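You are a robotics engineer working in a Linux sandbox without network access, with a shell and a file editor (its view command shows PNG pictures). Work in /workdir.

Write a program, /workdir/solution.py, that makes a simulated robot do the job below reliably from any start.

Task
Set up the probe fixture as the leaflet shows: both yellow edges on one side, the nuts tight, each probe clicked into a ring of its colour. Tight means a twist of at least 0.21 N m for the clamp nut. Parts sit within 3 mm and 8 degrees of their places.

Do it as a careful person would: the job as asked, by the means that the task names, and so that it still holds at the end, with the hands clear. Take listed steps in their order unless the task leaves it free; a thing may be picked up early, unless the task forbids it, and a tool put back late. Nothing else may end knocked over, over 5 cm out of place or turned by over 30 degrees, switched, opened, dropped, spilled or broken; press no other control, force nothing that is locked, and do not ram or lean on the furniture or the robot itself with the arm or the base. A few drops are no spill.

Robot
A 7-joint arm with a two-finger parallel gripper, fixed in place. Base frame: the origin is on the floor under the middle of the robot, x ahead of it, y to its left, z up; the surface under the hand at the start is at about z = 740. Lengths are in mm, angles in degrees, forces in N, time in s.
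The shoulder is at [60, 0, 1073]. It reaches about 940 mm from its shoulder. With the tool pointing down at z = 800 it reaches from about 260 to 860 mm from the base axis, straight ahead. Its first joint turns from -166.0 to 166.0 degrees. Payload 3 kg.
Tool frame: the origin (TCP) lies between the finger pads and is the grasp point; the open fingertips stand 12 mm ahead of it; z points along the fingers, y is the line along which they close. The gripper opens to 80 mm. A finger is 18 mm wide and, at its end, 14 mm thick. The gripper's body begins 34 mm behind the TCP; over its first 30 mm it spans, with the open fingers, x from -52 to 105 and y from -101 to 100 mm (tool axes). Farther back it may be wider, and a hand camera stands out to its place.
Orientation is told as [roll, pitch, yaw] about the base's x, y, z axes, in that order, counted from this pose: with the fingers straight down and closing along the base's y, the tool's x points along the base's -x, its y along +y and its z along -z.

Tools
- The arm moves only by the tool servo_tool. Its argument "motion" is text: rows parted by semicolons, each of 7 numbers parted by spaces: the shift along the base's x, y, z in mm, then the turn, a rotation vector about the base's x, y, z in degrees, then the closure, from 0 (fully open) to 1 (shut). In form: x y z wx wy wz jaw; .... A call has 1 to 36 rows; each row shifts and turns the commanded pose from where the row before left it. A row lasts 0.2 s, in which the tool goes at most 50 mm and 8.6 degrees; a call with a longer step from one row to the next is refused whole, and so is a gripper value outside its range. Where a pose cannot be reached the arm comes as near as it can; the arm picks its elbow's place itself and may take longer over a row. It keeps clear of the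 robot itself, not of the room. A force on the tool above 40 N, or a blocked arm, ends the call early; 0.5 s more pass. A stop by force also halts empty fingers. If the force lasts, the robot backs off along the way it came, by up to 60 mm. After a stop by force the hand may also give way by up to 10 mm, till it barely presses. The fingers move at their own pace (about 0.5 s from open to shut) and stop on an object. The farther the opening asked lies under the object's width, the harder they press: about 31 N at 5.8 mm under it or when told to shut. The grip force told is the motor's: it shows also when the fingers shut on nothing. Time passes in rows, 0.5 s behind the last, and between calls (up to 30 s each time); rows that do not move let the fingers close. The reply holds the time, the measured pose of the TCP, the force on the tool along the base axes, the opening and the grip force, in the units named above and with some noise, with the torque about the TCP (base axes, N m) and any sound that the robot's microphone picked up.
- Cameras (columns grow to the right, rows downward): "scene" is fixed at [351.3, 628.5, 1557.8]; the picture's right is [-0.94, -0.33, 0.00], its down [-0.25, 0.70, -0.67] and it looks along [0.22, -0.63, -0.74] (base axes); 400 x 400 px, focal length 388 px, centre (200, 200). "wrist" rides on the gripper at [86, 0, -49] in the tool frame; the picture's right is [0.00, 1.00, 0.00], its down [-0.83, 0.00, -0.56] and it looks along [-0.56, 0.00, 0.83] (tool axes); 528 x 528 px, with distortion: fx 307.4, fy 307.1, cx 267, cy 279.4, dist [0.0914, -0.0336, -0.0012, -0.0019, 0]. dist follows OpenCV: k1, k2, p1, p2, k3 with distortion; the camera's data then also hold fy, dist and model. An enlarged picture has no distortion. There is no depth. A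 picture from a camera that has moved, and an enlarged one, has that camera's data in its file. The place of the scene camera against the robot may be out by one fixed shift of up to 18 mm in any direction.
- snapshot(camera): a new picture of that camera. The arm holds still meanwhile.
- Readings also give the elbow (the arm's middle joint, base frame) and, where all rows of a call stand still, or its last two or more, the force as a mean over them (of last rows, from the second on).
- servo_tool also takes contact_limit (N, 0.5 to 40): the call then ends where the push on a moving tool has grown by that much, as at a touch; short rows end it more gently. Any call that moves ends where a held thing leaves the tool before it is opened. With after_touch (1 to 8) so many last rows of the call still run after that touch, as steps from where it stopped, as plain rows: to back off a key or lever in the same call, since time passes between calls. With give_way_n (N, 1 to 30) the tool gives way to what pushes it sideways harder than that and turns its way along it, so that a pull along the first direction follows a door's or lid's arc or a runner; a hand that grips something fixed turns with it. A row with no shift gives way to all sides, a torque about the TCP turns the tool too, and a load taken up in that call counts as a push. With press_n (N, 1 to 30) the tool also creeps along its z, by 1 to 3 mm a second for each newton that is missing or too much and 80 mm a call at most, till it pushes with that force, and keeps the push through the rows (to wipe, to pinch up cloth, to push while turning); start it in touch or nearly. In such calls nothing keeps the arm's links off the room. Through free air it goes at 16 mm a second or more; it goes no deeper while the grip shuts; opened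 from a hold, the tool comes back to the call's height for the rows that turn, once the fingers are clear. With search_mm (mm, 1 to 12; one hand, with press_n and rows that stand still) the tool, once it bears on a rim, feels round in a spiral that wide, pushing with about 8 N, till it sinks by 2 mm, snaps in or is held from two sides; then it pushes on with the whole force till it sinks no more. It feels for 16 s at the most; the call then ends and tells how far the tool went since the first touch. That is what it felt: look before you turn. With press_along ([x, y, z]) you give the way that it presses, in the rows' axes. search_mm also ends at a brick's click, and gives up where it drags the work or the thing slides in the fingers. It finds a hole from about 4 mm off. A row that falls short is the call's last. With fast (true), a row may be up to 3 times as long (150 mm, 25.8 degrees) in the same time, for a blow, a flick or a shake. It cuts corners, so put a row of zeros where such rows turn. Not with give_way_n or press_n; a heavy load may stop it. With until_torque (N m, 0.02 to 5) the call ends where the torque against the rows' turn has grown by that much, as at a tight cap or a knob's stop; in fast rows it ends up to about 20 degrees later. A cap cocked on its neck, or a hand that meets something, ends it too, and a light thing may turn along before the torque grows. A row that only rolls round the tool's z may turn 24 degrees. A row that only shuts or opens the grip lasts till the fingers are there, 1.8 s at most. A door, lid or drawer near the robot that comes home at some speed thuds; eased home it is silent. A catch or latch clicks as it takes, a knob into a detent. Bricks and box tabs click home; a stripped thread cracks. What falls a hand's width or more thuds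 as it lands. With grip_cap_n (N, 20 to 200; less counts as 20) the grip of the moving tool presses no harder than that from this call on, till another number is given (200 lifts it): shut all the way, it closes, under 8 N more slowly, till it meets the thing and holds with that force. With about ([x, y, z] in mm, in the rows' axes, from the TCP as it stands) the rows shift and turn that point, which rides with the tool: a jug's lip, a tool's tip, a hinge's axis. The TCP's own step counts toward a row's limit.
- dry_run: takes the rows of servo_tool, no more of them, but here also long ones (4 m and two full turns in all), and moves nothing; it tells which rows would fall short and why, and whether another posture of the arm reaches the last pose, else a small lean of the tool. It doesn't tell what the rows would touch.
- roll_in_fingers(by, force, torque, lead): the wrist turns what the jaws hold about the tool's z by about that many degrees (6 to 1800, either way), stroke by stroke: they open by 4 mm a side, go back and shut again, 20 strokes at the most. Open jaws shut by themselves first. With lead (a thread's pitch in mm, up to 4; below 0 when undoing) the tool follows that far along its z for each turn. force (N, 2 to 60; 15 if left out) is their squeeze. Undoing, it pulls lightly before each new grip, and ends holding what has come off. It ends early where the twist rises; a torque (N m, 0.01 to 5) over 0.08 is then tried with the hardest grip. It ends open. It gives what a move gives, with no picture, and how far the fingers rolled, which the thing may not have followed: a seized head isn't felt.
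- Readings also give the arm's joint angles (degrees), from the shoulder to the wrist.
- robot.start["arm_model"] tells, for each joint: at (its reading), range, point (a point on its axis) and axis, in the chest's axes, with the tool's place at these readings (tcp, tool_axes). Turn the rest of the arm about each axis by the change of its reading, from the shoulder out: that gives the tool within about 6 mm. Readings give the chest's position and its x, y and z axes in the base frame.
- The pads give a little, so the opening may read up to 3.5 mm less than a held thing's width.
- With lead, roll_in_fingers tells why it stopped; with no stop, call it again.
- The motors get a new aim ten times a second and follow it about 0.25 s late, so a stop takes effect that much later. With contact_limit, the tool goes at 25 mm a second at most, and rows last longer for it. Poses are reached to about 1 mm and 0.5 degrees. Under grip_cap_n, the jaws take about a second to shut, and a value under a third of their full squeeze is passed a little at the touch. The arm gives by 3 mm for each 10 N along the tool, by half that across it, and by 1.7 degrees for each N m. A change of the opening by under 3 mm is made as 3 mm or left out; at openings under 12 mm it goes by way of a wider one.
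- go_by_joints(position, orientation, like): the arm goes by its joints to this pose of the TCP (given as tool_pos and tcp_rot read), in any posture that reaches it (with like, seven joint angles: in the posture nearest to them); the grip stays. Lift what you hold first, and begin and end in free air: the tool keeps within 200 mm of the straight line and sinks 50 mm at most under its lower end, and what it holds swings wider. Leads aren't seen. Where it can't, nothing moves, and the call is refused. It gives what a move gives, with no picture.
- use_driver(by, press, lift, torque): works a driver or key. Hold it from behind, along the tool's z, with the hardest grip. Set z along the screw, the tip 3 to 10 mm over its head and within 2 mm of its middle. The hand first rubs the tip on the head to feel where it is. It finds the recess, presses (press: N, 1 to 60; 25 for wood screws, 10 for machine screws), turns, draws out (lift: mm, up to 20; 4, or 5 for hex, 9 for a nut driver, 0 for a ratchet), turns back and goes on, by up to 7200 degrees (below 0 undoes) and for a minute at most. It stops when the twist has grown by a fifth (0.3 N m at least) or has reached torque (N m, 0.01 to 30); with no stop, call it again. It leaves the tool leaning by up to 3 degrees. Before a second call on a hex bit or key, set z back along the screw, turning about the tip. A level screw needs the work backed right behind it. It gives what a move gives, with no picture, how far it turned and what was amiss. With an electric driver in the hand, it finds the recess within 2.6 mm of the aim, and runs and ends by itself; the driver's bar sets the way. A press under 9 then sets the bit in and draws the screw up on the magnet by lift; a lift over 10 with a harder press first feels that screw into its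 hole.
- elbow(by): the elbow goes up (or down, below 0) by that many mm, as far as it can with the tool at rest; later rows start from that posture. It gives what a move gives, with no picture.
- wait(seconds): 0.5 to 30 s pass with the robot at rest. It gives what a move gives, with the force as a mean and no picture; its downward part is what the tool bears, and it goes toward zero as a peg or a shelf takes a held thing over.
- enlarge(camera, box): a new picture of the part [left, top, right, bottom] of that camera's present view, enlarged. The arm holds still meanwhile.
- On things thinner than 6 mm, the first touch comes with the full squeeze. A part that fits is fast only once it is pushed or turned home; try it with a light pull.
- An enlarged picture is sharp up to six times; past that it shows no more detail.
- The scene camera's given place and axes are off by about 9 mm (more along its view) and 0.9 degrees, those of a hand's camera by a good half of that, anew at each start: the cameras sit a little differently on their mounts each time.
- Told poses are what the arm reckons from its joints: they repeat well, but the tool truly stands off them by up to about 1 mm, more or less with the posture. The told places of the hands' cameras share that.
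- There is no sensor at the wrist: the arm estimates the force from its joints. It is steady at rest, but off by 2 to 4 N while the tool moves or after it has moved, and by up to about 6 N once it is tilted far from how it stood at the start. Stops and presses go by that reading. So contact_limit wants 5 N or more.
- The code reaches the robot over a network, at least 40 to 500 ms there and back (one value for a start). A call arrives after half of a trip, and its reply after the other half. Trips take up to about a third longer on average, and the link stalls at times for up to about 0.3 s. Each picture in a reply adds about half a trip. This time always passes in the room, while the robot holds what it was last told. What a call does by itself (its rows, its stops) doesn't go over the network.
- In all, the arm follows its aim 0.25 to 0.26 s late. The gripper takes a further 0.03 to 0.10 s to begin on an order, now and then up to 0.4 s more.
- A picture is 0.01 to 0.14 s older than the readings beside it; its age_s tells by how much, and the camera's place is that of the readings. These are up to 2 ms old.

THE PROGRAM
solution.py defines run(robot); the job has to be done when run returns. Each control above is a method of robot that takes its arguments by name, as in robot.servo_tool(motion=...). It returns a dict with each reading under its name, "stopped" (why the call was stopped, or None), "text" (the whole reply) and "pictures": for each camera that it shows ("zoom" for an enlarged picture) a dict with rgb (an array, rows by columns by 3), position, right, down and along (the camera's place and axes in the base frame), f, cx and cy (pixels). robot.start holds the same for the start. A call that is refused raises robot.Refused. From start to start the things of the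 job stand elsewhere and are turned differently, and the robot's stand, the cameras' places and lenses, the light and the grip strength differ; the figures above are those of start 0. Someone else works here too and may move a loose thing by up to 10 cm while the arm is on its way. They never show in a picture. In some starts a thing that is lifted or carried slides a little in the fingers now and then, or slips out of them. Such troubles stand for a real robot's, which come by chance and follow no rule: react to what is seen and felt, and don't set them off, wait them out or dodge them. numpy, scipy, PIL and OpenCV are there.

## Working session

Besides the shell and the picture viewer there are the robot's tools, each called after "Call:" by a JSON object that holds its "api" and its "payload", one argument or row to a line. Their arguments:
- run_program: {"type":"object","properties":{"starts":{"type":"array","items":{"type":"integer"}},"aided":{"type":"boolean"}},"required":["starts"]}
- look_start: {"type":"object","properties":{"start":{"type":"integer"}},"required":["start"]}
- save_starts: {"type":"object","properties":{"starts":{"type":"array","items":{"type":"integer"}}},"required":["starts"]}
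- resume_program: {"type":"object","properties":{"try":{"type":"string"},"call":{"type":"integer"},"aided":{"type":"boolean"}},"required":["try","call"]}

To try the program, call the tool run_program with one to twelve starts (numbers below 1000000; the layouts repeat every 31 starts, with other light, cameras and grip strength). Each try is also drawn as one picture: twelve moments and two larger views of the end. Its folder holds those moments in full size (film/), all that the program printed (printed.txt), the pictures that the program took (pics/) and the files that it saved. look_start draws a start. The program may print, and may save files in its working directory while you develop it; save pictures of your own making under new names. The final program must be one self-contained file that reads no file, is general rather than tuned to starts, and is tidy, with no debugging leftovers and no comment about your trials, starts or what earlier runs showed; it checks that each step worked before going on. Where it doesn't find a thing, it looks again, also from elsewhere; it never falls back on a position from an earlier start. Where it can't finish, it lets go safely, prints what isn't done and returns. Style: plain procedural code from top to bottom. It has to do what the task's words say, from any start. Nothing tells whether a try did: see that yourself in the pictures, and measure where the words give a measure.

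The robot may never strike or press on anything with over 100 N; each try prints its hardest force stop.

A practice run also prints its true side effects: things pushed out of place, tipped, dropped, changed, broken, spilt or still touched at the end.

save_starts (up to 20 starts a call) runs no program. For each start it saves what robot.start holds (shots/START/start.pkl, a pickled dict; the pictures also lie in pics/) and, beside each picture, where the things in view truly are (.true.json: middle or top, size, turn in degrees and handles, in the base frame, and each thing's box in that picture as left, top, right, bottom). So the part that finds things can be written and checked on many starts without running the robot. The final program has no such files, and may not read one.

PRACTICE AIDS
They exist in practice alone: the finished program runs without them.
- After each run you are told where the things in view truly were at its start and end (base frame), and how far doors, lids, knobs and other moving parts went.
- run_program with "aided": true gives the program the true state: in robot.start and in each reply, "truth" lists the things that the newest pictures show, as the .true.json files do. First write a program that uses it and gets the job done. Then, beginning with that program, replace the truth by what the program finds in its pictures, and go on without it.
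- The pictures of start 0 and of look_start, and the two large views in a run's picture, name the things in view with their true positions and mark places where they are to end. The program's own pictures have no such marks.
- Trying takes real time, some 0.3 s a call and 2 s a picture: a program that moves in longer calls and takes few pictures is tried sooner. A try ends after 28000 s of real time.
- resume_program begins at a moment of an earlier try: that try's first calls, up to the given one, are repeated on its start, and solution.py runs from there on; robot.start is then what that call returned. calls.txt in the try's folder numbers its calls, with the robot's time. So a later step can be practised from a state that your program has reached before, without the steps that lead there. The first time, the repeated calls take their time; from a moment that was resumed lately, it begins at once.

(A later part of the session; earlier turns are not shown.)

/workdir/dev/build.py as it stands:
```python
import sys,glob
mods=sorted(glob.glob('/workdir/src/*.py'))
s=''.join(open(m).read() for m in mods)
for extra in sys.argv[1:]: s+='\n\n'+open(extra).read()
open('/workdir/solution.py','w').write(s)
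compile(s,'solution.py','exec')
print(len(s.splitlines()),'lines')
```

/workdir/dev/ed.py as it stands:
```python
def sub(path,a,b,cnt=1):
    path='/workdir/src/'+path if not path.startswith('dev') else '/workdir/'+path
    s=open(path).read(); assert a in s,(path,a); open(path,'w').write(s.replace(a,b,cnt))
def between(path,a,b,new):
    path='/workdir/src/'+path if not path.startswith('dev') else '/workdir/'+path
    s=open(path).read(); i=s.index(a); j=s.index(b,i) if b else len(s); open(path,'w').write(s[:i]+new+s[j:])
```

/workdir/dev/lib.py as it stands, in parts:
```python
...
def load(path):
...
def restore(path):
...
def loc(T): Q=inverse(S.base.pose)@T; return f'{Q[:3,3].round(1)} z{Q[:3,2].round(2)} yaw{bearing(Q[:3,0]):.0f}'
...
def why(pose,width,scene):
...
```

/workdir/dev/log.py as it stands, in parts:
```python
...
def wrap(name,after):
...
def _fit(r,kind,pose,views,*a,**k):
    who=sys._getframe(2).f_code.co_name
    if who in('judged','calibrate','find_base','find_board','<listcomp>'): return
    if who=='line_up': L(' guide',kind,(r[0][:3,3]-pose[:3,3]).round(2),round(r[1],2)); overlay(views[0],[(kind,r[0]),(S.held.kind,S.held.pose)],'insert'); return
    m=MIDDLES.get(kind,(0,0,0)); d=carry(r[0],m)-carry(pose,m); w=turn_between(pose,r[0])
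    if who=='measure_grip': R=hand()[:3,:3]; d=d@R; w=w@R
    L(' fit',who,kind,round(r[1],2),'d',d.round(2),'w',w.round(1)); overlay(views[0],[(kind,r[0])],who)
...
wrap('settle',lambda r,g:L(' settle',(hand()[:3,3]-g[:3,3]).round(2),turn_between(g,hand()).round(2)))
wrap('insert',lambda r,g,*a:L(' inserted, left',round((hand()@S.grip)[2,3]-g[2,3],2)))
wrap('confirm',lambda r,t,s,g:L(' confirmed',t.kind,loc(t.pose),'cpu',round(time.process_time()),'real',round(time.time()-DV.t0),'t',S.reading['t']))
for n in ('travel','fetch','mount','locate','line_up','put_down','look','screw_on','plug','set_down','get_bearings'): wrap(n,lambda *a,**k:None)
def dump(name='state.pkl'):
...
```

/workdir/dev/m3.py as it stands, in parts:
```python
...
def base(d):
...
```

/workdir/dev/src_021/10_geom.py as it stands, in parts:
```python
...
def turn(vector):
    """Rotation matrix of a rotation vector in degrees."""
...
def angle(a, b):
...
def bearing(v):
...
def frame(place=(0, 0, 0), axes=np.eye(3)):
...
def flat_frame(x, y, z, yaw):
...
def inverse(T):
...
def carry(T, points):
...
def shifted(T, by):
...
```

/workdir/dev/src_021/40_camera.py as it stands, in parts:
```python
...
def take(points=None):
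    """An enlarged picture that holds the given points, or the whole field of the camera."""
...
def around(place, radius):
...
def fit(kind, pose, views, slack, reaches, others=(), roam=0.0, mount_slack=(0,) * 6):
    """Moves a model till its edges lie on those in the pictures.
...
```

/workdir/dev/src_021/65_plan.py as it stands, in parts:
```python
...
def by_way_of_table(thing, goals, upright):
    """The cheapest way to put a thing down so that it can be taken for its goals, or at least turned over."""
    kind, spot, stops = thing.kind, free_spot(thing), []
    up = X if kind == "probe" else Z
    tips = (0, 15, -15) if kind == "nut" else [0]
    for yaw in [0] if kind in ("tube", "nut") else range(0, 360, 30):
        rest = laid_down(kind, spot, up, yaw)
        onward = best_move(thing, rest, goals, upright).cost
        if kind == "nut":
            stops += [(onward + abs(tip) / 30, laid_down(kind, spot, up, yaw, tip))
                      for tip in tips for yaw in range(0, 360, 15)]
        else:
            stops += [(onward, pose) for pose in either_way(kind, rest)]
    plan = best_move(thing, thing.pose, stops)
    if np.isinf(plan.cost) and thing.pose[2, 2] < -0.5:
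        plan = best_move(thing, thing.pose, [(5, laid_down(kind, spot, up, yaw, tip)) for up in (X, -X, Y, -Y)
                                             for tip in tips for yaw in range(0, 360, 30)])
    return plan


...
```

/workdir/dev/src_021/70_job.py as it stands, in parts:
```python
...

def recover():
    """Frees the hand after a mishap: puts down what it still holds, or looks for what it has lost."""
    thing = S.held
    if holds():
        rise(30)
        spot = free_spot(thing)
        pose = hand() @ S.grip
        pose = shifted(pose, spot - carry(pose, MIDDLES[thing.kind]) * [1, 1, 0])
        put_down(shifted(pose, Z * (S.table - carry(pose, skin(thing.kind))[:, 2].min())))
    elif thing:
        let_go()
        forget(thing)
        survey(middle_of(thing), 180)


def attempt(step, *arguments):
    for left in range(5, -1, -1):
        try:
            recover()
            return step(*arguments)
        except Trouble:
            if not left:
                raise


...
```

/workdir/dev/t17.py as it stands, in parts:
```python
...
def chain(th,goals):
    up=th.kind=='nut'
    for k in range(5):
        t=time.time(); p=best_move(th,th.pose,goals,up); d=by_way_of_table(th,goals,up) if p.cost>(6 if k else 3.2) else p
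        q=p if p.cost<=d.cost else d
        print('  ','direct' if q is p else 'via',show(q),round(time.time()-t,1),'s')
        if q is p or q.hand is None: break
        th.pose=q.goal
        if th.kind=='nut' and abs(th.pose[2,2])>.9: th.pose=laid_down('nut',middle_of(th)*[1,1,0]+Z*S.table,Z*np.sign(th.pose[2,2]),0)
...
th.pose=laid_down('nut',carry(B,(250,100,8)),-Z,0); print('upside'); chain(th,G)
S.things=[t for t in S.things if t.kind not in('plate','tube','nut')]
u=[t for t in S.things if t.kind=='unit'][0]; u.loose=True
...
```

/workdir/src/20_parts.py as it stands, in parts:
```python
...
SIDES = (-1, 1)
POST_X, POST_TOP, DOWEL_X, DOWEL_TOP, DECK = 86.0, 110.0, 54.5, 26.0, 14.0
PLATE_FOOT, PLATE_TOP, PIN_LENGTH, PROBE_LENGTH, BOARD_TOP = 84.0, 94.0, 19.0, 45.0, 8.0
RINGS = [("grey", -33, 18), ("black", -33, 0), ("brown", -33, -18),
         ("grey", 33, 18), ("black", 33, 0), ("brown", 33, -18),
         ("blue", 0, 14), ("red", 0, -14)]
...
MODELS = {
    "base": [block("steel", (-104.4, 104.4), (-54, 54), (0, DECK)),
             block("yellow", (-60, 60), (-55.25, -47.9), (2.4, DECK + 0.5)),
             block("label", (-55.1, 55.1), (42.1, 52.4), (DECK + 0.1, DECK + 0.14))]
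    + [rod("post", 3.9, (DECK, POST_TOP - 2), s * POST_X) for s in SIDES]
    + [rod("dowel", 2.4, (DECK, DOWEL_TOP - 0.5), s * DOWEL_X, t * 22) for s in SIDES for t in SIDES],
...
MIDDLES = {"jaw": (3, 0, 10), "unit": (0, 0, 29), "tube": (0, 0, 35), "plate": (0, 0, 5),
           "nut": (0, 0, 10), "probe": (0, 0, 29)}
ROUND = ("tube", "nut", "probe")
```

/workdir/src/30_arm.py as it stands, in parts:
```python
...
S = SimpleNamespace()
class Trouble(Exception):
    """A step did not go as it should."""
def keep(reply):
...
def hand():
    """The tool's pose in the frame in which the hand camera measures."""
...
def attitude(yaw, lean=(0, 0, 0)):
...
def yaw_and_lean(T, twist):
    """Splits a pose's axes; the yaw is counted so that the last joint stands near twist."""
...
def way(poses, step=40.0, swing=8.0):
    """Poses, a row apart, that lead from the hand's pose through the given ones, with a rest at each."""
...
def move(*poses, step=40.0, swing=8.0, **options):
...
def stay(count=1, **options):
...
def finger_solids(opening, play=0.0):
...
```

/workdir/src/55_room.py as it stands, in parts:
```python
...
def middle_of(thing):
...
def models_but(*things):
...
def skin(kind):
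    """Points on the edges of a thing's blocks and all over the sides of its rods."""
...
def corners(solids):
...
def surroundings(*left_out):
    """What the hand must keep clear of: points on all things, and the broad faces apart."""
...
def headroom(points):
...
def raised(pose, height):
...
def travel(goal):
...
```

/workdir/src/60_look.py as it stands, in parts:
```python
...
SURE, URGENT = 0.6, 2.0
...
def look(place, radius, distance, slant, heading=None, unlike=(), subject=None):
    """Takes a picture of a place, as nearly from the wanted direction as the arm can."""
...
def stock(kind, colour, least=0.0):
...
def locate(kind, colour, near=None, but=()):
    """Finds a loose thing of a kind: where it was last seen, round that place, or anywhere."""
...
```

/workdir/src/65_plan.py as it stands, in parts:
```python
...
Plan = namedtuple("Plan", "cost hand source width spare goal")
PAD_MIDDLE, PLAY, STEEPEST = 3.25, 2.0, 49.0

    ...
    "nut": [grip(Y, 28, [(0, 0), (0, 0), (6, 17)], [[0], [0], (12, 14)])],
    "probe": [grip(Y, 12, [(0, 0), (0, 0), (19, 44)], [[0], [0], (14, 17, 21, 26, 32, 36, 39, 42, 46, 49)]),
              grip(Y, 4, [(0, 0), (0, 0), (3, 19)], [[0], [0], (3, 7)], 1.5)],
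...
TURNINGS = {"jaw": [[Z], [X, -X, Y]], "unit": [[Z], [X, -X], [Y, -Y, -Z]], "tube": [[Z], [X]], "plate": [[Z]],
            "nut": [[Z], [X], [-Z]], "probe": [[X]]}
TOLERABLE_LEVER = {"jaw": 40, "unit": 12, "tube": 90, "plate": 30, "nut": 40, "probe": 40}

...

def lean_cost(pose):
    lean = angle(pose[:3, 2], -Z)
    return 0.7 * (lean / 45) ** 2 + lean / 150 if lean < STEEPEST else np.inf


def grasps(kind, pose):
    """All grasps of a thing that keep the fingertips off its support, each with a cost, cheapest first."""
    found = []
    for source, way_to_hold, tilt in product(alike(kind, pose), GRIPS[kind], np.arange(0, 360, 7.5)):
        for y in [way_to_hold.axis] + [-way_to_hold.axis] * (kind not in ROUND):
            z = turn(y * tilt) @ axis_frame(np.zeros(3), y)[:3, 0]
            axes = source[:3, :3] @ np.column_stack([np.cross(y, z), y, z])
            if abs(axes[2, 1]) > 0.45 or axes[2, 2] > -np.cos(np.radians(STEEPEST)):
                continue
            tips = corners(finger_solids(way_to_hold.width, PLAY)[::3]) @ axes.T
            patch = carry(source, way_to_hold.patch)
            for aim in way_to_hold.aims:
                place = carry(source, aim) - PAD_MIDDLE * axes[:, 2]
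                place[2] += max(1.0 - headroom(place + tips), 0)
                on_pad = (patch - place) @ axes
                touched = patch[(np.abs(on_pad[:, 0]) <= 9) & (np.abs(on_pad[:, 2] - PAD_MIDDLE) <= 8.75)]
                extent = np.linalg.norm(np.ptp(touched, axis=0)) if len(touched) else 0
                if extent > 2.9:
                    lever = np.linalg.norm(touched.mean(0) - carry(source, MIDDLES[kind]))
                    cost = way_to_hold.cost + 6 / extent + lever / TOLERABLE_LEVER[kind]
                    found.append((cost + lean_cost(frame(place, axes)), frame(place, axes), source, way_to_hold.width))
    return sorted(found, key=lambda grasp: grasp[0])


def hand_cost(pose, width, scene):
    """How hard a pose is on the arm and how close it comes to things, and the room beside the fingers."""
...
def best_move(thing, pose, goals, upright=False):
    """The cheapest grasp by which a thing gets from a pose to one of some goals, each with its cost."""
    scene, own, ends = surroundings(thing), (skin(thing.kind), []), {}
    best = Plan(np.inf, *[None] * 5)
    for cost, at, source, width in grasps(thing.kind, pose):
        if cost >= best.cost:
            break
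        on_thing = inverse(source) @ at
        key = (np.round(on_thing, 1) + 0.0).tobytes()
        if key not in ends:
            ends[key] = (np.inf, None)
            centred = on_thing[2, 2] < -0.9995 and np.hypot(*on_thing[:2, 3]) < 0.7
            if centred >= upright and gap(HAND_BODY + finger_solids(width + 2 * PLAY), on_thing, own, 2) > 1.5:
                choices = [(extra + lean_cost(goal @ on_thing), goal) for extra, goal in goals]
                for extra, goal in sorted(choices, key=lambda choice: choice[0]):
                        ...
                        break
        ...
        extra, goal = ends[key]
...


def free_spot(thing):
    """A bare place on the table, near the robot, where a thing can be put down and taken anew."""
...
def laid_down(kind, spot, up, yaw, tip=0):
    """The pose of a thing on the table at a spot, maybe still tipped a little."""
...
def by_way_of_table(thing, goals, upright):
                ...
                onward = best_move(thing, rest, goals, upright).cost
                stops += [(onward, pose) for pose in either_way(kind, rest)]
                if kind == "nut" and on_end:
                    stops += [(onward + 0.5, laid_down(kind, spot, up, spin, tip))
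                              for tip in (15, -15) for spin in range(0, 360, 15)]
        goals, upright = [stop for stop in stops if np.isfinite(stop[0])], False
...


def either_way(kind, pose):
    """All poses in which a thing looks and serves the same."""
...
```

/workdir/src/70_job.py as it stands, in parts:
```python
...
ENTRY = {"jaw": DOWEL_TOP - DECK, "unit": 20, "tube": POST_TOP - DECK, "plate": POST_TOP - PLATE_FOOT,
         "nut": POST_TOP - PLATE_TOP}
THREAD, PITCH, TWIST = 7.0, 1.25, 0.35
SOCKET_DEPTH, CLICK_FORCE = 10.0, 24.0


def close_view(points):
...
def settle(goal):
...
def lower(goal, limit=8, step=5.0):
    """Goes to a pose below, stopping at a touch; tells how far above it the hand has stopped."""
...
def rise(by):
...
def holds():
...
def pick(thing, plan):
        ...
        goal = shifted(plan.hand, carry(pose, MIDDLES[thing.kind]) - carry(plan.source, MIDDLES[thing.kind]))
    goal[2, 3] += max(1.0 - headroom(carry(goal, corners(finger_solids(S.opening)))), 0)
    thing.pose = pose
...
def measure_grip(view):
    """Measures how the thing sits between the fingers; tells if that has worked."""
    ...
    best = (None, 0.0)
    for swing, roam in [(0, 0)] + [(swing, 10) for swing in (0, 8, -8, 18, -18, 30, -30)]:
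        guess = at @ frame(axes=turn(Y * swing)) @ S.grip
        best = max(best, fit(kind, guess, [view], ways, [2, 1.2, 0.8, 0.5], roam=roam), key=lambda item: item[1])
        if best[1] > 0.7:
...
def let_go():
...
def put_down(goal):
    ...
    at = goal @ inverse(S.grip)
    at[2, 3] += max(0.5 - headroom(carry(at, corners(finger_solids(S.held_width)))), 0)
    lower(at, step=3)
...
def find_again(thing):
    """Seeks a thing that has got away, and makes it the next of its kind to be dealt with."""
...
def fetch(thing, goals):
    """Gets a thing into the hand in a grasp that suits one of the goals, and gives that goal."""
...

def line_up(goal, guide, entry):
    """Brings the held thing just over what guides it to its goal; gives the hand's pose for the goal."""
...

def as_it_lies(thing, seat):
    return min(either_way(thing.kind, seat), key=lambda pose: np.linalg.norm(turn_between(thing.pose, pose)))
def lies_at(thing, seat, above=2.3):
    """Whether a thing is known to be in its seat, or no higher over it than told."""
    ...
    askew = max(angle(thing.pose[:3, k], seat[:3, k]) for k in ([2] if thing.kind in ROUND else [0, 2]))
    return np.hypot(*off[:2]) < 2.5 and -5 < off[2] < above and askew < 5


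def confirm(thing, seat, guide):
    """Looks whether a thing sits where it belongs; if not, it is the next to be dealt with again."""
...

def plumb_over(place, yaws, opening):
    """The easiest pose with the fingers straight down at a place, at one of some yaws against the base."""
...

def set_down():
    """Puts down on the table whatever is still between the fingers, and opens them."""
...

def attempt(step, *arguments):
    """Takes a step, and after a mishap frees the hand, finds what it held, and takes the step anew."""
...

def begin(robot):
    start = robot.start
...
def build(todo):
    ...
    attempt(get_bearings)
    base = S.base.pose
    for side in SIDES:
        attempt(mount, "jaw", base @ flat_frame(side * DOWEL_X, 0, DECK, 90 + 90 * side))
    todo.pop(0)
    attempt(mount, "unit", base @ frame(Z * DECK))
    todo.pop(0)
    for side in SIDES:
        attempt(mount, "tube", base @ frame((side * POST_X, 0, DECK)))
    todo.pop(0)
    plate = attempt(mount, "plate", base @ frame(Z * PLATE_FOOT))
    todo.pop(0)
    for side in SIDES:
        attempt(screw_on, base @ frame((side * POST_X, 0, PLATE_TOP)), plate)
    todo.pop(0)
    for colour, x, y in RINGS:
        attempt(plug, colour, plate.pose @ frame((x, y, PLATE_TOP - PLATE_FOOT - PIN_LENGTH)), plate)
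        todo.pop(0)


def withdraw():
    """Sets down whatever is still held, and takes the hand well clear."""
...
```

View /workdir/m.png

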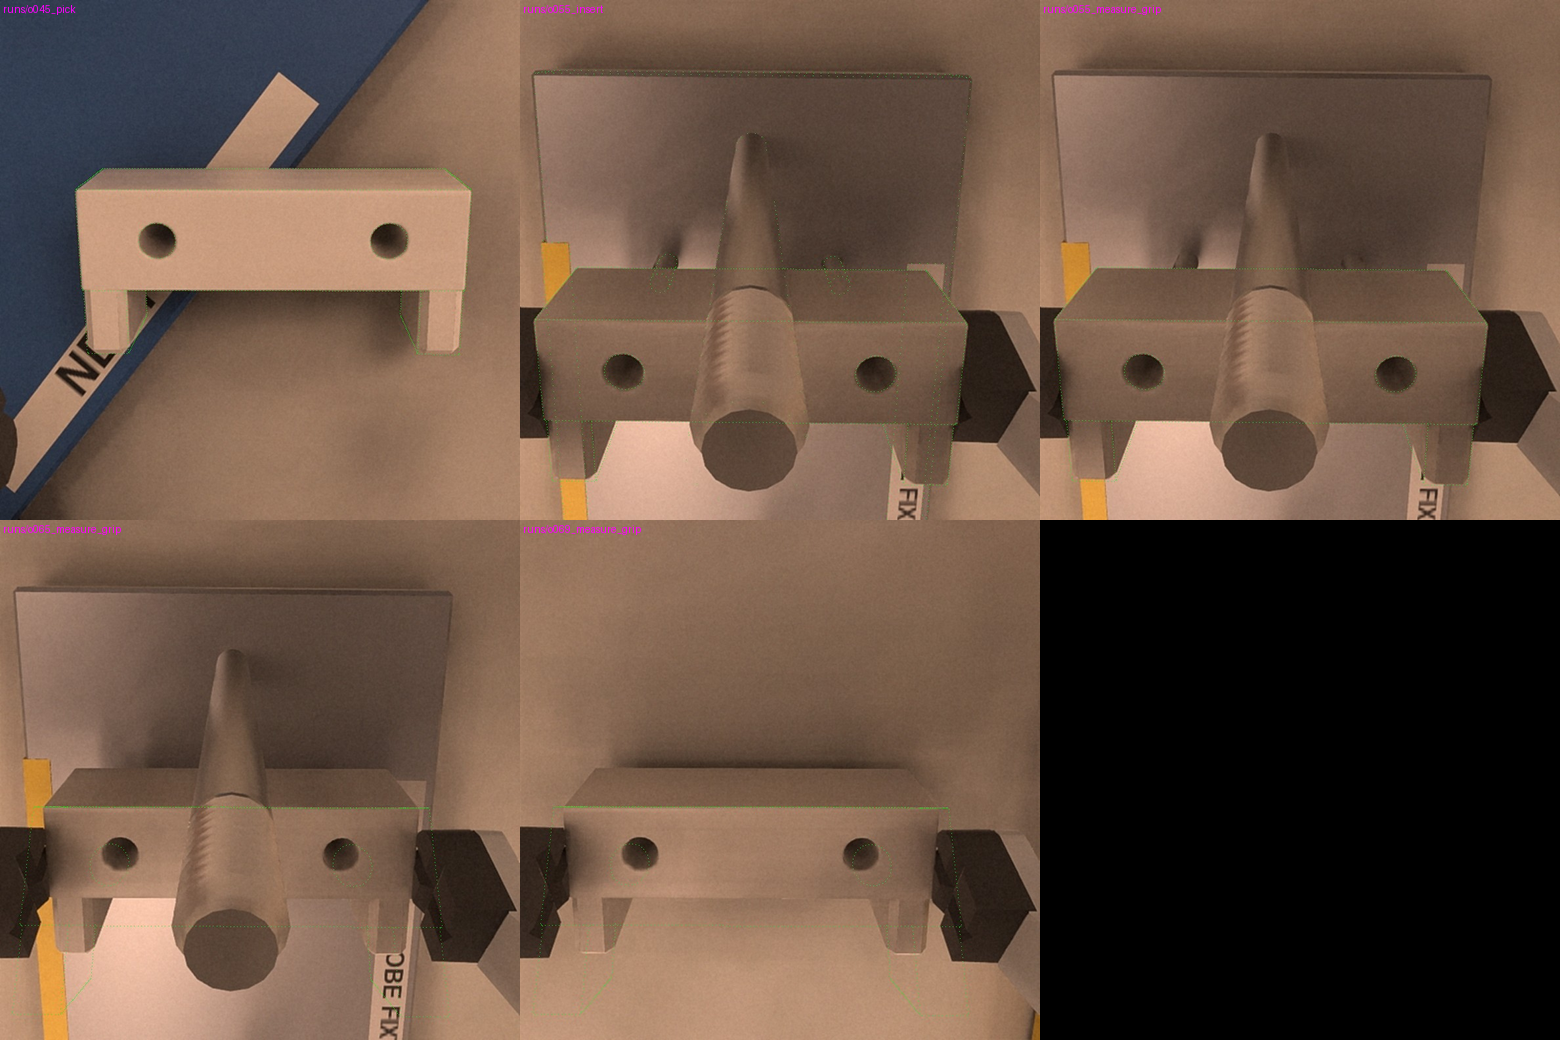

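```bash
cd /workdir && cp -r src dev/src_023 && cat > dev/e1.py <<'E'
exec(open('/workdir/dev/ed.py').read())
P='65_plan.py'; J='70_job.py'
sub(P,'PAD_MIDDLE, PLAY, STEEPEST = 3.25, 2.0, 49.0','PAD_MIDDLE, PLAY, CLEARANCE, STEEPEST = 3.25, 2.0, 1.6, 62.0')
sub(P,'(14, 17, 21, 26, 32, 36, 39, 42, 46, 49)','(14, 17, 21, 26, 32, 36, 39, 42)')
sub(P,"max(1.0 - headroom(place + tips), 0)","max(CLEARANCE - headroom(place + tips), 0)")
sub(P,"stops += [(onward, pose) for pose in either_way(kind, rest)]","stops += [(onward + drop / 4, shifted(pose, Z * drop))\n                          for pose in either_way(kind, rest) for drop in (0, 2, 6)]")
sub(J,"max(1.0 - headroom(carry(goal, corners(finger_solids(S.opening)))), 0)","max(CLEARANCE - headroom(carry(goal, corners(finger_solids(S.opening)))), 0)")
sub(J,"max(0.5 - headroom(carry(at, corners(finger_solids(S.held_width)))), 0)","max(CLEARANCE - headroom(carry(at, corners(finger_solids(S.held_width)))), 0)")
between(J,"    for swing, roam in [(0, 0)]","        best = max(best","""    for slide, swing, roam in [(0, 0, 0), *product((0, 7, 14), (0, 8, -8, 18, -18, 30, -30), [8])]:
        guess = shifted(at, -Z * slide) @ frame(axes=turn(Y * swing)) @ S.grip
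        guess = shifted(guess, at[:3, 1] * at[2, 1] * slide)
""")
between(J,"def line_up(","def as_it_lies",'''def fixture_top():
    return next((thing for thing in S.things if thing.kind == "plate" and not thing.loose), S.base)


def follow_fixture(roam):
    """Looks where the fixture stands now, as the work may push it a little, and notes that for all its parts."""
    top = fixture_top()
    view = take(carry(top.pose, 1.1 * corners(MODELS[top.kind][:1])))
    seen, score = fit(top.kind, top.pose, [view], [3, 3, 0.3, 0, 0, 1.5], [2.5, 2, 1.5, 1], models_but(top), roam)
    if score > 0.55:
        change = shifted(seen, Z * (top.pose[2, 3] - seen[2, 3])) @ inverse(top.pose)
        for thing in S.things:
            if thing is S.base or thing.kind in MIDDLES and not thing.loose:
                thing.pose = change @ thing.pose


def line_up(goal, entry):
    """Looks at the held thing just over what guides it to its goal; gives the hand's pose for the goal."""
    thing, top = S.held, fixture_top()
    travel(shifted(goal, Z * (entry + 14)) @ inverse(S.grip))
    view = close_view(np.vstack([carry(hand() @ S.grip, skin(thing.kind)), around(goal[:3, 3] + Z * entry, 25)]))
    if not measure_grip(view):
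        raise Trouble(f"the {thing.kind} has slipped")
    thing.pose = hand() @ S.grip
    seen, score = fit(top.kind, top.pose, [view], [0.6, 0.6, 0.5, 0, 0, 0.2], [2, 1.5, 1, 0.7], models_but(top))
    return (seen @ inverse(top.pose) @ goal if score > 0.45 else goal) @ inverse(S.grip)


def sink(at, entry):
    """Lowers the held thing towards a pose for as long as it yields; tells if it has got there."""
    over = shifted(at, Z * (entry + 3))
    move(raised(hand(), over[2, 3]), over, step=5, swing=2)
    settle(over)
    left, before = entry + 3, np.inf
    while 1.5 < left < before - 1:
        entered = left < entry - 4
        before, stage = left, -2 if entered else entry - 6
        left = stage + lower(shifted(at, Z * stage), step=3.5 if entered else 1.5)
        if entered and left > max(before - 1, 2):
            stay(2, press_n=8, search_mm=2, press_along=[0, 0, -1])
            left = hand()[2, 3] - at[2, 3]
    return left < 2 and holds()


def insert(goal, entry):
    """Lowers the held thing to its goal, trying beside it where it bears on a rim; gives the hand's pose there."""
    for reach in (0, 1.5, 2.7):
        at = line_up(goal, entry)
        for aside in [0 * X] + [turn(Z * yaw) @ X * reach for yaw in range(0, 360, 60) if reach]:
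            if holds() and sink(shifted(at, aside), entry):
                return frame((*hand()[:2, 3], at[2, 3]), at[:3, :3])
        move(raised(hand(), at[2, 3] + entry + 14), step=8)
    raise Trouble(f"the {S.held.kind} does not go in")


''')
sub(J,"np.hypot(*off[:2]) < 2.5 and -5 < off[2] < above and askew < 5","np.hypot(*off[:2]) < 4 and -5 < off[2] < above and askew < 6")
between(J,"def confirm(","def plumb_over",'''def confirm(thing, place):
    """Looks whether a thing sits at its place on the base; if not, it is the next to be dealt with again."""
    size = np.linalg.norm(skin(thing.kind) - MIDDLES[thing.kind], axis=1).max()
    view = look(middle_of(thing), size + 15, 170 + size, 32, subject=thing)
    follow_fixture(5)
    seat = as_it_lies(thing, S.base.pose @ place)
    thing.pose, score = max((fit(thing.kind, shifted(seat, Z * up), [view], [0.6, 0.6, 3, 2, 2, 1], [3, 2, 1.2, 0.8],
                                 models_but(thing)) for up in (0, 4, 8, 12)), key=lambda item: item[1])
    if score < 0.5 or not lies_at(thing, seat):
        thing.merit = URGENT
        raise Trouble(f"the {thing.kind} does not sit in its place")
    thing.pose, thing.loose, thing.merit = seat, False, 1.0


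def mount(kind, place):
    thing, seat = locate(kind, None), S.base.pose @ place
    if not lies_at(thing, seat):
        insert(fetch(thing, [(0, pose) for pose in either_way(kind, seat)]), ENTRY[kind])
        let_go()
    confirm(thing, place)


''')
between(J,"def plumb_over(","def set_down",'''def hover(place, yaws, opening):
    """Brings the fingers plumb over a place, at the easiest of some yaws; gives their pose at the place."""
    scene = surroundings(*[thing for thing in S.things if thing.loose])
    poses = [frame(place, attitude(bearing(S.base.pose[:3, 0]) + yaw)) for yaw in yaws]
    at = min(poses, key=lambda pose: hand_cost(shifted(pose, Z * 3), opening, scene)[0])
    S.opening = opening
    travel(shifted(at, Z * 30))
    settle(shifted(at, Z * 30))
    return at


def run_down(nut, seat):
    """Turns a nut down its post till the twist rises; tells if it has."""
    place = np.array([*nut.pose[:2, 3], seat[2, 3] + 18.5])
    if lower(hover(place, range(0, 360, 30), 42)) > 3:
        return False
    for _ in range(7):
        settle(frame(place, attitude(yaw_and_lean(hand(), 0)[0])))
        reply = keep(S.robot.roll_in_fingers(by=900, force=15, torque=TWIST, lead=PITCH))
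        S.opening = reply["gripper_width"]
        if reply["stopped"]:
            return "twist" in reply["stopped"]
    return False


def screw_on(place):
    nut, seat = locate("nut", None), S.base.pose @ place
    if not lies_at(nut, seat, THREAD + 3):
        goal = fetch(nut, [(0, pose) for pose in either_way("nut", seat)])
        insert(shifted(goal, Z * THREAD), ENTRY["nut"] - THREAD)
        let_go()
    nut.merit = URGENT
    tight = run_down(nut, seat)
    rise(40)
    if not tight:
        raise Trouble("the nut does not get tight")
    nut.pose = seat
    confirm(nut, place)


def snaps(at):
    """Pushes firmly down to a pose; tells if something was heard to snap home."""
    return "snap" in move(shifted(at, -Z * 9), step=2, contact_limit=CLICK_FORCE)["text"]


def press_home(seat):
    at = hover(carry(seat, (0, 0, PROBE_LENGTH + 12)), (90, -90), 0)
    if lower(shifted(at, Z * SOCKET_DEPTH)) < 4:
        snaps(at)
    rise(35)


def plug(colour, place):
    probe, seat, home = locate("probe", colour), S.base.pose @ place, False
    if not lies_at(probe, seat, SOCKET_DEPTH + 4):
        goal = fetch(probe, [(up / 8, shifted(pose, Z * up))
                             for pose in either_way("probe", seat) for up in (0, 4, 7, SOCKET_DEPTH)])
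        up = goal[2, 3] - seat[2, 3]
        at = insert(shifted(goal, Z * (SOCKET_DEPTH - up)), PIN_LENGTH - SOCKET_DEPTH)
        at = shifted(at, Z * (up - SOCKET_DEPTH))
        home = up < 1 and snaps(at)
        lower(at, step=3)
        let_go()
    if not home:
        press_home(seat)
    probe.pose = seat
    confirm(probe, place)


''')
between(J,"def attempt(","def begin",'''def recover():
    """Frees the hand, finds what it held, and looks whether the fixture has been pushed."""
    thing = S.held
    if thing:
        set_down()
        find_again(thing)
    if S.things:
        look(carry(fixture_top().pose, Z * 10), 110, 290, 16)
        follow_fixture(20)


def attempt(step, *arguments):
    """Takes a step, and takes it anew after a mishap."""
    for tries in range(TRIES):
        try:
            if tries:
                recover()
            return step(*arguments)
        except (Trouble, S.robot.Refused) as mishap:
            reason = str(mishap)
    raise Trouble(reason)


''')
between(J,"    base = S.base.pose\n    for side in SIDES:","def withdraw",'''    for side in SIDES:
        attempt(mount, "jaw", flat_frame(side * DOWEL_X, 0, DECK, 90 + 90 * side))
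    todo.pop(0)
    attempt(mount, "unit", frame(Z * DECK))
    todo.pop(0)
    for side in SIDES:
        attempt(mount, "tube", frame((side * POST_X, 0, DECK)))
    todo.pop(0)
    attempt(mount, "plate", frame(Z * PLATE_FOOT))
    todo.pop(0)
    for side in SIDES:
        attempt(screw_on, frame((side * POST_X, 0, PLATE_TOP)))
    todo.pop(0)
    for colour, x, y in RINGS:
        attempt(plug, colour, frame((x, y, PLATE_TOP - PIN_LENGTH)))
        todo.pop(0)


''')
sub(J,"SOCKET_DEPTH, CLICK_FORCE = 10.0, 24.0","SOCKET_DEPTH, CLICK_FORCE = 10.0, 24.0\nTRIES = 8")
L='dev/log.py'
sub(L,"wrap('confirm',lambda r,t,s,g:","wrap('confirm',lambda r,t,s:")
sub(L,"    m=MIDDLES.get(kind,(0,0,0)); d=","    if who=='<genexpr>': who='confirm'\n    m=MIDDLES.get(kind,(0,0,0)); d=")
sub(L,"'get_bearings'): wrap","'get_bearings','recover','hover'): wrap")
sub(L,"wrap('insert',","wrap('sink',lambda r,a,e:L(' sink',r,'left',round(hand()[2,3]-a[2,3],1),'off',(hand()[:2,3]-a[:2,3]).round(2)))\nwrap('insert',")
E
python dev/e1.py && python dev/build.py dev/log.py && python dev/t17.py; python dev/t19.py | head -12; python -c "
import json
for t in json.load(open('/workdir/shots/6/pics/000_scene.true.json'))['things']: print(t)"
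```

```text
1804 lines
[184.  114.1  13.4] z[-0.91 -0.42 -0.03] yaw5
   via (np.float64(5.23), (28, np.float64(1.6), '[171.3 108.1  21.4] z[ 0.02  0.01 -1.  ] yaw-155', '[  81.9 -138.4   22.2] z[-0. -0. -1.] yaw-60')) 26.4 s
   via (np.float64(3.86), (28, 9, '[  83.1 -140.5   16.4] z[-0.35  0.61 -0.71] yaw120', '[  80.8 -135.2   18.5] z[-0.48  0.13 -0.87] yaw-15')) 2.5 s
   direct (np.float64(0.58), (28, 9, '[  80.  -135.    17.2] z[ 0.  0. -1.] yaw60', '[ 86.    0.  111.2] z[ 0.  0. -1.] yaw-60')) 0.4 s
upside
   direct (inf, False) 27.6 s
unit [1. 0. 0.]
   via (np.float64(5.98), (55.5, 9, '[-288.7  -13.5   66.1] z[-0.32  0.38 -0.87] yaw-50', '[  94.8 -135.    46.6] z[-0.87  0.   -0.5 ] yaw180')) 2.6 s
   direct (np.float64(1.72), (55.5, 9, '[  80.4 -135.    48.2] z[-0.13  0.   -0.99] yaw180', '[ 0.4  0.  62.2] z[-0.13 -0.   -0.99] yaw-180')) 0.1 s
unit [0. 1. 0.]
   via (np.float64(10.27), (58, 9, '[-298.5    1.3   54.1] z[-0.47 -0.39 -0.79] yaw40', '[  96.1 -144.3   45.3] z[-0.69  0.4  -0.61] yaw150')) 23.8 s
   via (np.float64(5.64), (55.5, 9, '[  89.  -119.5   57.9] z[-0.31 -0.53 -0.79] yaw60', '[  65.4 -135.    47. ] z[ 0.79 -0.   -0.61] yaw-0')) 2.3 s
   direct (np.float64(1.72), (55.5, 9, '[  79.6 -135.    48.2] z[ 0.13 -0.   -0.99] yaw-0', '[ 0.4  0.  62.2] z[-0.13 -0.   -0.99] yaw-180')) 0.1 s
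unit [-0. -0. -1.]
   via (np.float64(10.46), (55.5, 9, '[-299.    -1.2   58.2] z[-0.32  0.38 -0.87] yaw-50', '[ 101.8 -135.1   44.9] z[-0.87  0.   -0.5 ] yaw180')) 22.3 s
   via (np.float64(5.35), (55.5, 9, '[  61.4 -135.    45.3] z[ 0.79 -0.   -0.61] yaw-0', '[  82.  -135.    47.6] z[-0.61  0.   -0.79] yaw-0')) 2.3 s
   direct (np.float64(1.72), (55.5, 9, '[  79.6 -135.    48.2] z[ 0.13 -0.   -0.99] yaw-0', '[ 0.4  0.  62.2] z[-0.13 -0.   -0.99] yaw-180')) 0.1 s
jaw [1. 0. 0.]
   via (np.float64(7.39), (73.6, 9, '[-295.5   -5.4   36.6] z[-0.39  0.47 -0.79] yaw-50', '[  95.6 -135.    19. ] z[-0.79  0.   -0.61] yaw180')) 11.4 s
   direct (np.float64(1.79), (73.6, 9, '[  87.8 -135.    20.1] z[-0.26  0.   -0.97] yaw180', '[-44.    0.   31.7] z[-0.27  0.01 -0.96] yaw-180')) 0.6 s
jaw [-1. -0. -0.]
   via (np.float64(7.78), (20, 9, '[-298.     1.7   33.7] z[-0.61 -0.51 -0.61] yaw-140', '[  82.5 -139.3   39.6] z[-0.3   0.53 -0.79] yaw-60')) 108.2 s
   via (np.float64(4.94), (20, 9, '[  88.3 -133.7   46.6] z[-0.75 -0.43 -0.5 ] yaw-150', '[  87.4 -141.9   17.8] z[-0.25  0.43 -0.87] yaw-60')) 10.4 s
   direct (np.float64(1.78), (73.6, 9, '[  73.2 -138.9   18.1] z[ 0.22  0.13 -0.97] yaw30', '[-44.    0.   31.7] z[-0.27  0.01 -0.96] yaw-180')) 0.8 s
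jaw [0. 1. 0.]
   via (np.float64(6.64), (20, 9, '[-297.8   -7.3   47.6] z[-0.39  0.47 -0.79] yaw-50', '[  82.6 -132.    19. ] z[-0.79  0.   -0.61] yaw180')) 10.7 s
   direct (np.float64(2.12), (73.6, 9, '[  80.  -142.8   20.1] z[ 0.    0.26 -0.97] yaw90', '[-44.    0.   31.7] z[-0.27  0.01 -0.96] yaw-180')) 0.6 s
[284.6  34.7  14.6] z[0.04 1.   0.01] yaw-3 (np.float64(3.97), (12, 9, '[286.   72.3  24.5] z[-0.02 -0.49 -0.87] yaw88', '[-37.8 -26.3 112.7] z[ 0.43  0.75 -0.5 ] yaw60'))
[486.3  154.85 738.4 ] [ -80. -135.    0.]
0 (np.float64(5.27), (12, 9, '[ -80.  -143.6   16.5] z[-0.    0.5  -0.87] yaw-90', '[-38.3 -27.2 112.6] z[ 0.43  0.75 -0.5 ] yaw60')) 3.6
    (np.float64(0.84), (12, 9, '[285.6  60.7  21.7] z[ 0.    0.01 -1.  ] yaw88', '[ -80.  -132.    12.7] z[-0.  0. -1.] yaw-90'))
30 (np.float64(4.98), (12, 9, '[ -75.7 -142.5   16.5] z[-0.25  0.43 -0.87] yaw-60', '[-38.3 -27.2 112.6] z[ 0.43  0.75 -0.5 ] yaw60')) 3.4
    (np.float64(0.53), (12, 9, '[285.8  66.7  21.7] z[ 0.    0.01 -1.  ] yaw-92', '[ -78.5 -137.6   12.7] z[ 0. -0. -1.] yaw120'))
60 (np.float64(4.16), (12, 9, '[ -72.5 -139.3   16.5] z[-0.43  0.25 -0.87] yaw-30', '[-38.3 -27.2 112.6] z[ 0.43  0.75 -0.5 ] yaw60')) 3.4
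    (np.float64(0.86), (12, 9, '[285.9  67.5  23.5] z[-0.01 -0.25 -0.97] yaw-92', '[ -76.6 -136.9   14.5] z[-0.22  0.13 -0.97] yaw150'))
90 (inf, False) 4.1
    (np.float64(1.4), (12, 9, '[285.8  66.7  21.7] z[ 0.    0.01 -1.  ] yaw-92', '[ -77.  -135.    12.7] z[ 0.  0. -1.] yaw-180'))
120 (inf, False) 4.8
    (np.float64(0.74), (12, 9, '[285.6  60.3  22.7] z[ 0.01  0.14 -0.99] yaw-92', '[ -82.9 -136.7   13.8] z[ 0.11  0.07 -0.99] yaw-150'))
{'name': 'nest jaw', 'centre': [568.0, 290.0, 758.0], 'size': [34.0, 74.0, 20.0], 'yaw': -60.0, 'tilt': 0, 'foot_top_z': [748.0, 768.0], 'box': [129, 121, 154, 140]}
{'name': 'spacer tube', 'centre': [665.0, 320.0, 783.0], 'size': [18.0, 18.0, 70.0], 'yaw': 90.0, 'tilt': 0, 'foot_top_z': [748.0, 818.0], 'box': [164, 101, 171, 124]}
{'name': 'nest jaw', 'centre': [511.0, 200.0, 756.0], 'size': [34.0, 74.0, 20.0], 'yaw': 176.0, 'tilt': 24, 'foot_top_z': [740.0, 772.0], 'box': [122, 139, 139, 163]}
{'name': 'spacer tube', 'centre': [672.0, 234.0, 783.0], 'size': [18.0, 18.0, 70.0], 'yaw': 126.0, 'tilt': 0, 'foot_top_z': [748.0, 818.0], 'box': [176, 114, 182, 137]}
{'name': 'master unit', 'centre': [670.0, 130.0, 777.0], 'size': [88.0, 56.0, 58.0], 'yaw': -104.0, 'tilt': 0, 'foot_top_z': [748.0, 806.0], 'box': [179, 128, 203, 163]}
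{'name': 'probe plate', 'centre': [755.0, 235.0, 765.0], 'size': [200.0, 56.0, 10.0], 'yaw': -90.0, 'tilt': 0, 'foot_top_z': [760.0, 770.0], 'box': [185, 107, 226, 145]}
{'name': 'clamp nut', 'centre': [800.0, -243.0, 748.0], 'size': [28.0, 28.0, 17.0], 'yaw': 92.0, 'tilt': 0, 'foot_top_z': [740.0, 757.0], 'box': [294, 220, 308, 232]}
{'name': 'clamp nut', 'centre': [689.0, -325.0, 756.0], 'size': [28.0, 28.0, 17.0], 'yaw': 64.0, 'tilt': 0, 'foot_top_z': [748.0, 765.0], 'box': [270, 256, 284, 270]}
{'name': 'brown probe', 'centre': [565.0, -406.0, 754.0], 'size': [12.0, 12.0, 45.0], 'yaw': 102.0, 'tilt': 90, 'foot_top_z': [746.0, 761.0], 'box': [231, 308, 251, 322]}
{'name': 'black probe', 'centre': [621.0, -316.0, 754.0], 'size': [12.0, 12.0, 45.0], 'yaw': 17.0, 'tilt': 90, 'foot_top_z': [746.0, 761.0], 'box': [238, 265, 255, 281]}
{'name': 'grey probe', 'centre': [602.0, -425.0, 754.0], 'size': [12.0, 12.0, 45.0], 'yaw': 127.0, 'tilt': 90, 'foot_top_z': [746.0, 761.0], 'box': [255, 308, 268, 329]}
{'name': 'brown probe', 'centre': [617.0, -353.0, 754.0], 'size': [12.0, 12.0, 45.0], 'yaw': 119.0, 'tilt': 90, 'foot_top_z': [746.0, 761.0], 'box': [246, 277, 261, 293]}
{'name': 'black probe', 'centre': [695.0, -461.0, 754.0], 'size': [12.0, 12.0, 45.0], 'yaw': 48.0, 'tilt': 90, 'foot_top_z': [746.0, 761.0], 'box': [304, 313, 329, 323]}
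{'name': 'grey probe', 'centre': [676.0, -419.0, 754.0], 'size': [12.0, 12.0, 45.0], 'yaw': 5.0, 'tilt': 90, 'foot_top_z': [746.0, 761.0], 'box': [286, 292, 303, 312]}
{'name': 'red probe', 'centre': [609.0, -475.0, 754.0], 'size': [12.0, 12.0, 45.0], 'yaw': 55.0, 'tilt': 90, 'foot_top_z': [746.0, 761.0], 'box': [272, 335, 293, 345]}
{'name': 'blue probe', 'centre': [555.0, -477.0, 754.0], 'size': [12.0, 12.0, 45.0], 'yaw': 78.0, 'tilt': 90, 'foot_top_z': [747.0, 761.0], 'box': [240, 345, 266, 354]}
```

```bash
cd /workdir && cat > dev/e2.py <<'E'
exec(open('/workdir/dev/ed.py').read())
P='65_plan.py'; J='70_job.py'
sub(P,'PAD_MIDDLE, PLAY, CLEARANCE, STEEPEST = 3.25, 2.0, 1.6, 62.0','PAD_MIDDLE, PLAY, CLEARANCE = 3.25, 2.0, 1.6')
sub(P,'TOLERABLE_LEVER =','STEEPEST = {"jaw": 62, "unit": 62, "tube": 49, "plate": 49, "nut": 49, "probe": 49}\nTOLERABLE_LEVER =')
between(P,'def lean_cost','def grasps','''def lean_cost(kind, pose):
    lean = angle(pose[:3, 2], -Z)
    return 0.7 * (lean / 45) ** 2 + lean / 150 if lean < STEEPEST[kind] else np.inf


''')
sub(P,"np.radians(STEEPEST)","np.radians(STEEPEST[kind])")
sub(P,"found.append((cost + lean_cost(frame(place, axes)), frame(place, axes), source, way_to_hold.width))","at = frame(place, axes)\n                    found.append((cost + lean_cost(kind, at), at, source, way_to_hold.width))")
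sub(P,"lean_cost(goal @ on_thing)","lean_cost(thing.kind, goal @ on_thing)")
sub(P,'''                if kind == "nut" and on_end:''','''                if kind == "nut":''')
sub(P,"for spin in range(0, 360, 15)]","for spin in (range(0, 360, 15) if on_end else [yaw])]")
E
python dev/e2.py && python dev/build.py dev/log.py && sed -i 's/^S.things=\[t for t in S.things if t.kind not in/sys.exit()\n&/' dev/t17.py && python dev/t17.py
```

```text
1806 lines
[184.  114.1  13.4] z[-0.91 -0.42 -0.03] yaw5
   via (np.float64(5.23), (28, np.float64(1.6), '[171.3 108.1  21.4] z[ 0.02  0.01 -1.  ] yaw-155', '[  81.9 -138.4   22.2] z[-0. -0. -1.] yaw-60')) 9.5 s
   via (np.float64(3.86), (28, 9, '[  83.1 -140.5   16.4] z[-0.35  0.61 -0.71] yaw120', '[  80.8 -135.2   18.5] z[-0.48  0.13 -0.87] yaw-15')) 1.0 s
   direct (np.float64(0.58), (28, 9, '[  80.  -135.    17.2] z[ 0.  0. -1.] yaw60', '[ 86.    0.  111.2] z[ 0.  0. -1.] yaw-60')) 0.3 s
upside
   direct (inf, False) 10.3 s
```

```bash
cd /workdir && cat > dev/e3.py <<'E'
exec(open('/workdir/dev/ed.py').read())
P='65_plan.py'
between(P,'def by_way_of_table','def either_way','''def ways_down(kind, spot, up, yaw):
    """The poses, each with a cost, from which a thing that is let go comes to lie in a given way."""
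    poses = [(0, pose) for pose in either_way(kind, laid_down(kind, spot, up, yaw))]
    if kind == "nut":
        poses += [(0.5, laid_down(kind, spot, up, spin, tip))
                  for tip in (15, -15) for spin in (range(0, 360, 15) if up[2] else [yaw])]
    return [(cost + drop / 4, shifted(pose, Z * drop)) for cost, pose in poses for drop in (0, 2, 6)]


def by_way_of_table(thing, goals, upright):
    """The cheapest way to put a thing down so that it is a step nearer to being taken for its goals."""
    kind, spot = thing.kind, free_spot(thing)
    for ups in TURNINGS[kind]:
        stops = []
        for up in ups:
            for yaw in range(0, 1 if kind in ROUND and up[2] else 360, 30):
                onward = best_move(thing, laid_down(kind, spot, up, yaw), goals, upright).cost
                if np.isfinite(onward):
                    stops += [(onward + cost, pose) for cost, pose in ways_down(kind, spot, up, yaw)]
        goals, upright = stops, False
        plan = best_move(thing, thing.pose, goals)
        if np.isfinite(plan.cost):
            break
    return plan


''')
E
python dev/e3.py && python dev/build.py dev/log.py && sed -i "s/^    if q is p or q.hand is None: break/&/; s/^        if th.kind=='nut' and abs(th.pose\[2,2\])>.9:.*/&\n        elif th.kind=='nut': th.pose=axis_frame(th.pose[:3,3]*[1,1,0]+Z*(S.table+14),th.pose[:3,2]*[1,1,0])/" dev/t17.py && python dev/t17.py
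```

```text
1810 lines
[184.  114.1  13.4] z[-0.91 -0.42 -0.03] yaw5
   via (np.float64(5.23), (28, np.float64(1.6), '[171.3 108.1  21.4] z[ 0.02  0.01 -1.  ] yaw-155', '[  81.9 -138.4   22.2] z[-0. -0. -1.] yaw-60')) 14.9 s
   via (np.float64(3.86), (28, 9, '[  83.1 -140.5   16.4] z[-0.35  0.61 -0.71] yaw120', '[  80.7 -135.2   18.5] z[-0.48  0.13 -0.87] yaw-15')) 1.3 s
   direct (np.float64(0.58), (28, 9, '[  80.  -135.    17.2] z[ 0.  0. -1.] yaw60', '[ 86.    0.  111.2] z[ 0.  0. -1.] yaw-60')) 0.3 s
upside
   direct (inf, False) 15.0 s
```

```bash
cd /workdir && cat > dev/t20.py <<'E'
exec(open('/workdir/dev/lib.py').read())
restore('runs/021_start0/end.pkl'); B=S.base.pose; S.failed_grasps=[]
th=stock('nut',None)[0]
spot=free_spot(th); sc=surroundings(th)
th.pose=laid_down('nut',spot,-Z,0)
gs=[g for g in grasps('nut',th.pose) if angle(g[1][:3,2],-Z)>40 and np.isfinite(hand_cost(g[1],28,sc)[0])]
print(len(gs))
for c,at,src,w in gs[:6]:
    on=inverse(src)@at
    print(round(c,2),loc(at),on[:3,3].round(1),on[:3,2].round(2),on[:3,0].round(2))
c,at,src,w=gs[0]; on=inverse(src)@at
for yaw in (0,90,180,270):
  for cost,g in ways_down('nut',spot,X,yaw):
    h=g@on
    if angle(h[:3,2],-Z)<49: print(yaw,cost,loc(h),why(h,28,sc))
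E
python dev/t20.py
```

```text
18
1.77 [  80.6 -137.2   16.4] z[-0.18  0.68 -0.71] yaw105 [-2.3  0.   0.6] [ 0.71 -0.    0.71] [ 0.71 -0.   -0.71]
1.77 [  80.6 -137.2   16.4] z[-0.18  0.68 -0.71] yaw105 [-2.3  0.   0.6] [ 0.71 -0.    0.71] [ 0.71 -0.   -0.71]
1.77 [  81.1 -137.    16.4] z[-0.35  0.61 -0.71] yaw120 [-2.3  0.   0.6] [ 0.71 -0.    0.71] [ 0.71 -0.   -0.71]
1.77 [  81.1 -137.    16.4] z[-0.35  0.61 -0.71] yaw120 [-2.3  0.   0.6] [ 0.71 -0.    0.71] [ 0.71 -0.   -0.71]
1.77 [  78.4 -136.6   16.4] z[ 0.5   0.5  -0.71] yaw45 [-2.3 -0.   0.6] [0.71 0.   0.71] [ 0.71  0.   -0.71]
1.77 [  78.4 -136.6   16.4] z[ 0.5   0.5  -0.71] yaw45 [-2.3 -0.   0.6] [0.71 0.   0.71] [ 0.71  0.   -0.71]
0 0.0 [  80.  -125.6   16.2] z[-0.   -0.71 -0.71] yaw90 [  0.3 182.    9.    1.4 -28.3 -28.9]
0 0.5 [  80.  -125.6   18.2] z[-0.   -0.71 -0.71] yaw90 [  0.3 182.    9.    3.4 -26.9 -32.6]
0 1.5 [  80.  -125.6   22.2] z[-0.   -0.71 -0.71] yaw90 [  0.3 182.    9.    7.4 -24.1 -31.4]
90 0.0 [  70.6 -135.    16.2] z[ 0.71 -0.   -0.71] yaw180 [  1.  -85.    9.    1.4  -3.7 -23.4]
90 0.5 [  70.6 -135.    18.2] z[ 0.71 -0.   -0.71] yaw180 [  1.  -85.    9.    3.4  -3.7 -21.4]
90 1.5 [  70.6 -135.    22.2] z[ 0.71 -0.   -0.71] yaw180 [  1.  -85.    9.    7.4  -2.  -17.4]
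180 0.0 [  80.  -144.4   16.2] z[ 0.    0.71 -0.71] yaw-90 [   inf -106.     9.     1.4   14.   -23.4]
180 0.5 [  80.  -144.4   18.2] z[ 0.    0.71 -0.71] yaw-90 [   inf -106.     9.     3.4   14.   -21.4]
180 1.5 [  80.  -144.4   22.2] z[ 0.    0.71 -0.71] yaw-90 [   inf -106.     9.     7.4   14.   -17.4]
270 0.0 [  89.4 -135.    16.2] z[-0.71  0.   -0.71] yaw-0 [  0.  158.    9.    1.4  10.4 -23.4]
270 0.5 [  89.4 -135.    18.2] z[-0.71  0.   -0.71] yaw-0 [  0.  158.    9.    3.4   9.3 -21.4]
270 1.5 [  89.4 -135.    22.2] z[-0.71  0.   -0.71] yaw-0 [  0.  158.    9.    7.4   8.  -17.4]
```

```bash
cd /workdir && cat > dev/e4.py <<'E'
exec(open('/workdir/dev/ed.py').read())
P='65_plan.py'
between(P,'        poses += [(0.5, laid_down','    return [(cost + drop','''        poses += [(0.5, laid_down(kind, spot, up, spin, tip) @ flat_frame(0, 0, 0, roll)) for tip in (15, -15)
                  for spin, roll in (product(range(0, 360, 15), [0]) if up[2] else [(yaw, 0), (yaw, 180)])]
''')
E
python dev/e4.py && python dev/build.py dev/log.py && python dev/t17.py
```

```text
1810 lines
[184.  114.1  13.4] z[-0.91 -0.42 -0.03] yaw5
   via (np.float64(5.23), (28, np.float64(1.6), '[171.3 108.1  21.4] z[ 0.02  0.01 -1.  ] yaw-155', '[  81.9 -138.4   22.2] z[-0. -0. -1.] yaw-60')) 14.2 s
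   via (np.float64(3.86), (28, 9, '[  83.1 -140.5   16.4] z[-0.35  0.61 -0.71] yaw120', '[  80.7 -135.2   18.5] z[-0.48  0.13 -0.87] yaw-15')) 1.3 s
   direct (np.float64(0.58), (28, 9, '[  80.  -135.    17.2] z[ 0.  0. -1.] yaw60', '[ 86.    0.  111.2] z[ 0.  0. -1.] yaw-60')) 0.3 s
upside
   via (np.float64(8.06), (28, 9, '[248.  101.2  24.4] z[ 0.61 -0.36 -0.71] yaw-30', '[  71.5 -135.    19.9] z[ 0.5  -0.   -0.87] yaw180')) 14.3 s
   via (np.float64(3.59), (28, 9, '[  86.6 -135.    16.4] z[-0.71  0.   -0.71] yaw180', '[  80.7 -135.2   18.5] z[-0.48  0.13 -0.87] yaw-15')) 1.3 s
   direct (np.float64(0.58), (28, 9, '[  80.  -135.    17.2] z[ 0.  0. -1.] yaw60', '[ 86.    0.  111.2] z[ 0.  0. -1.] yaw-60')) 0.3 s
```

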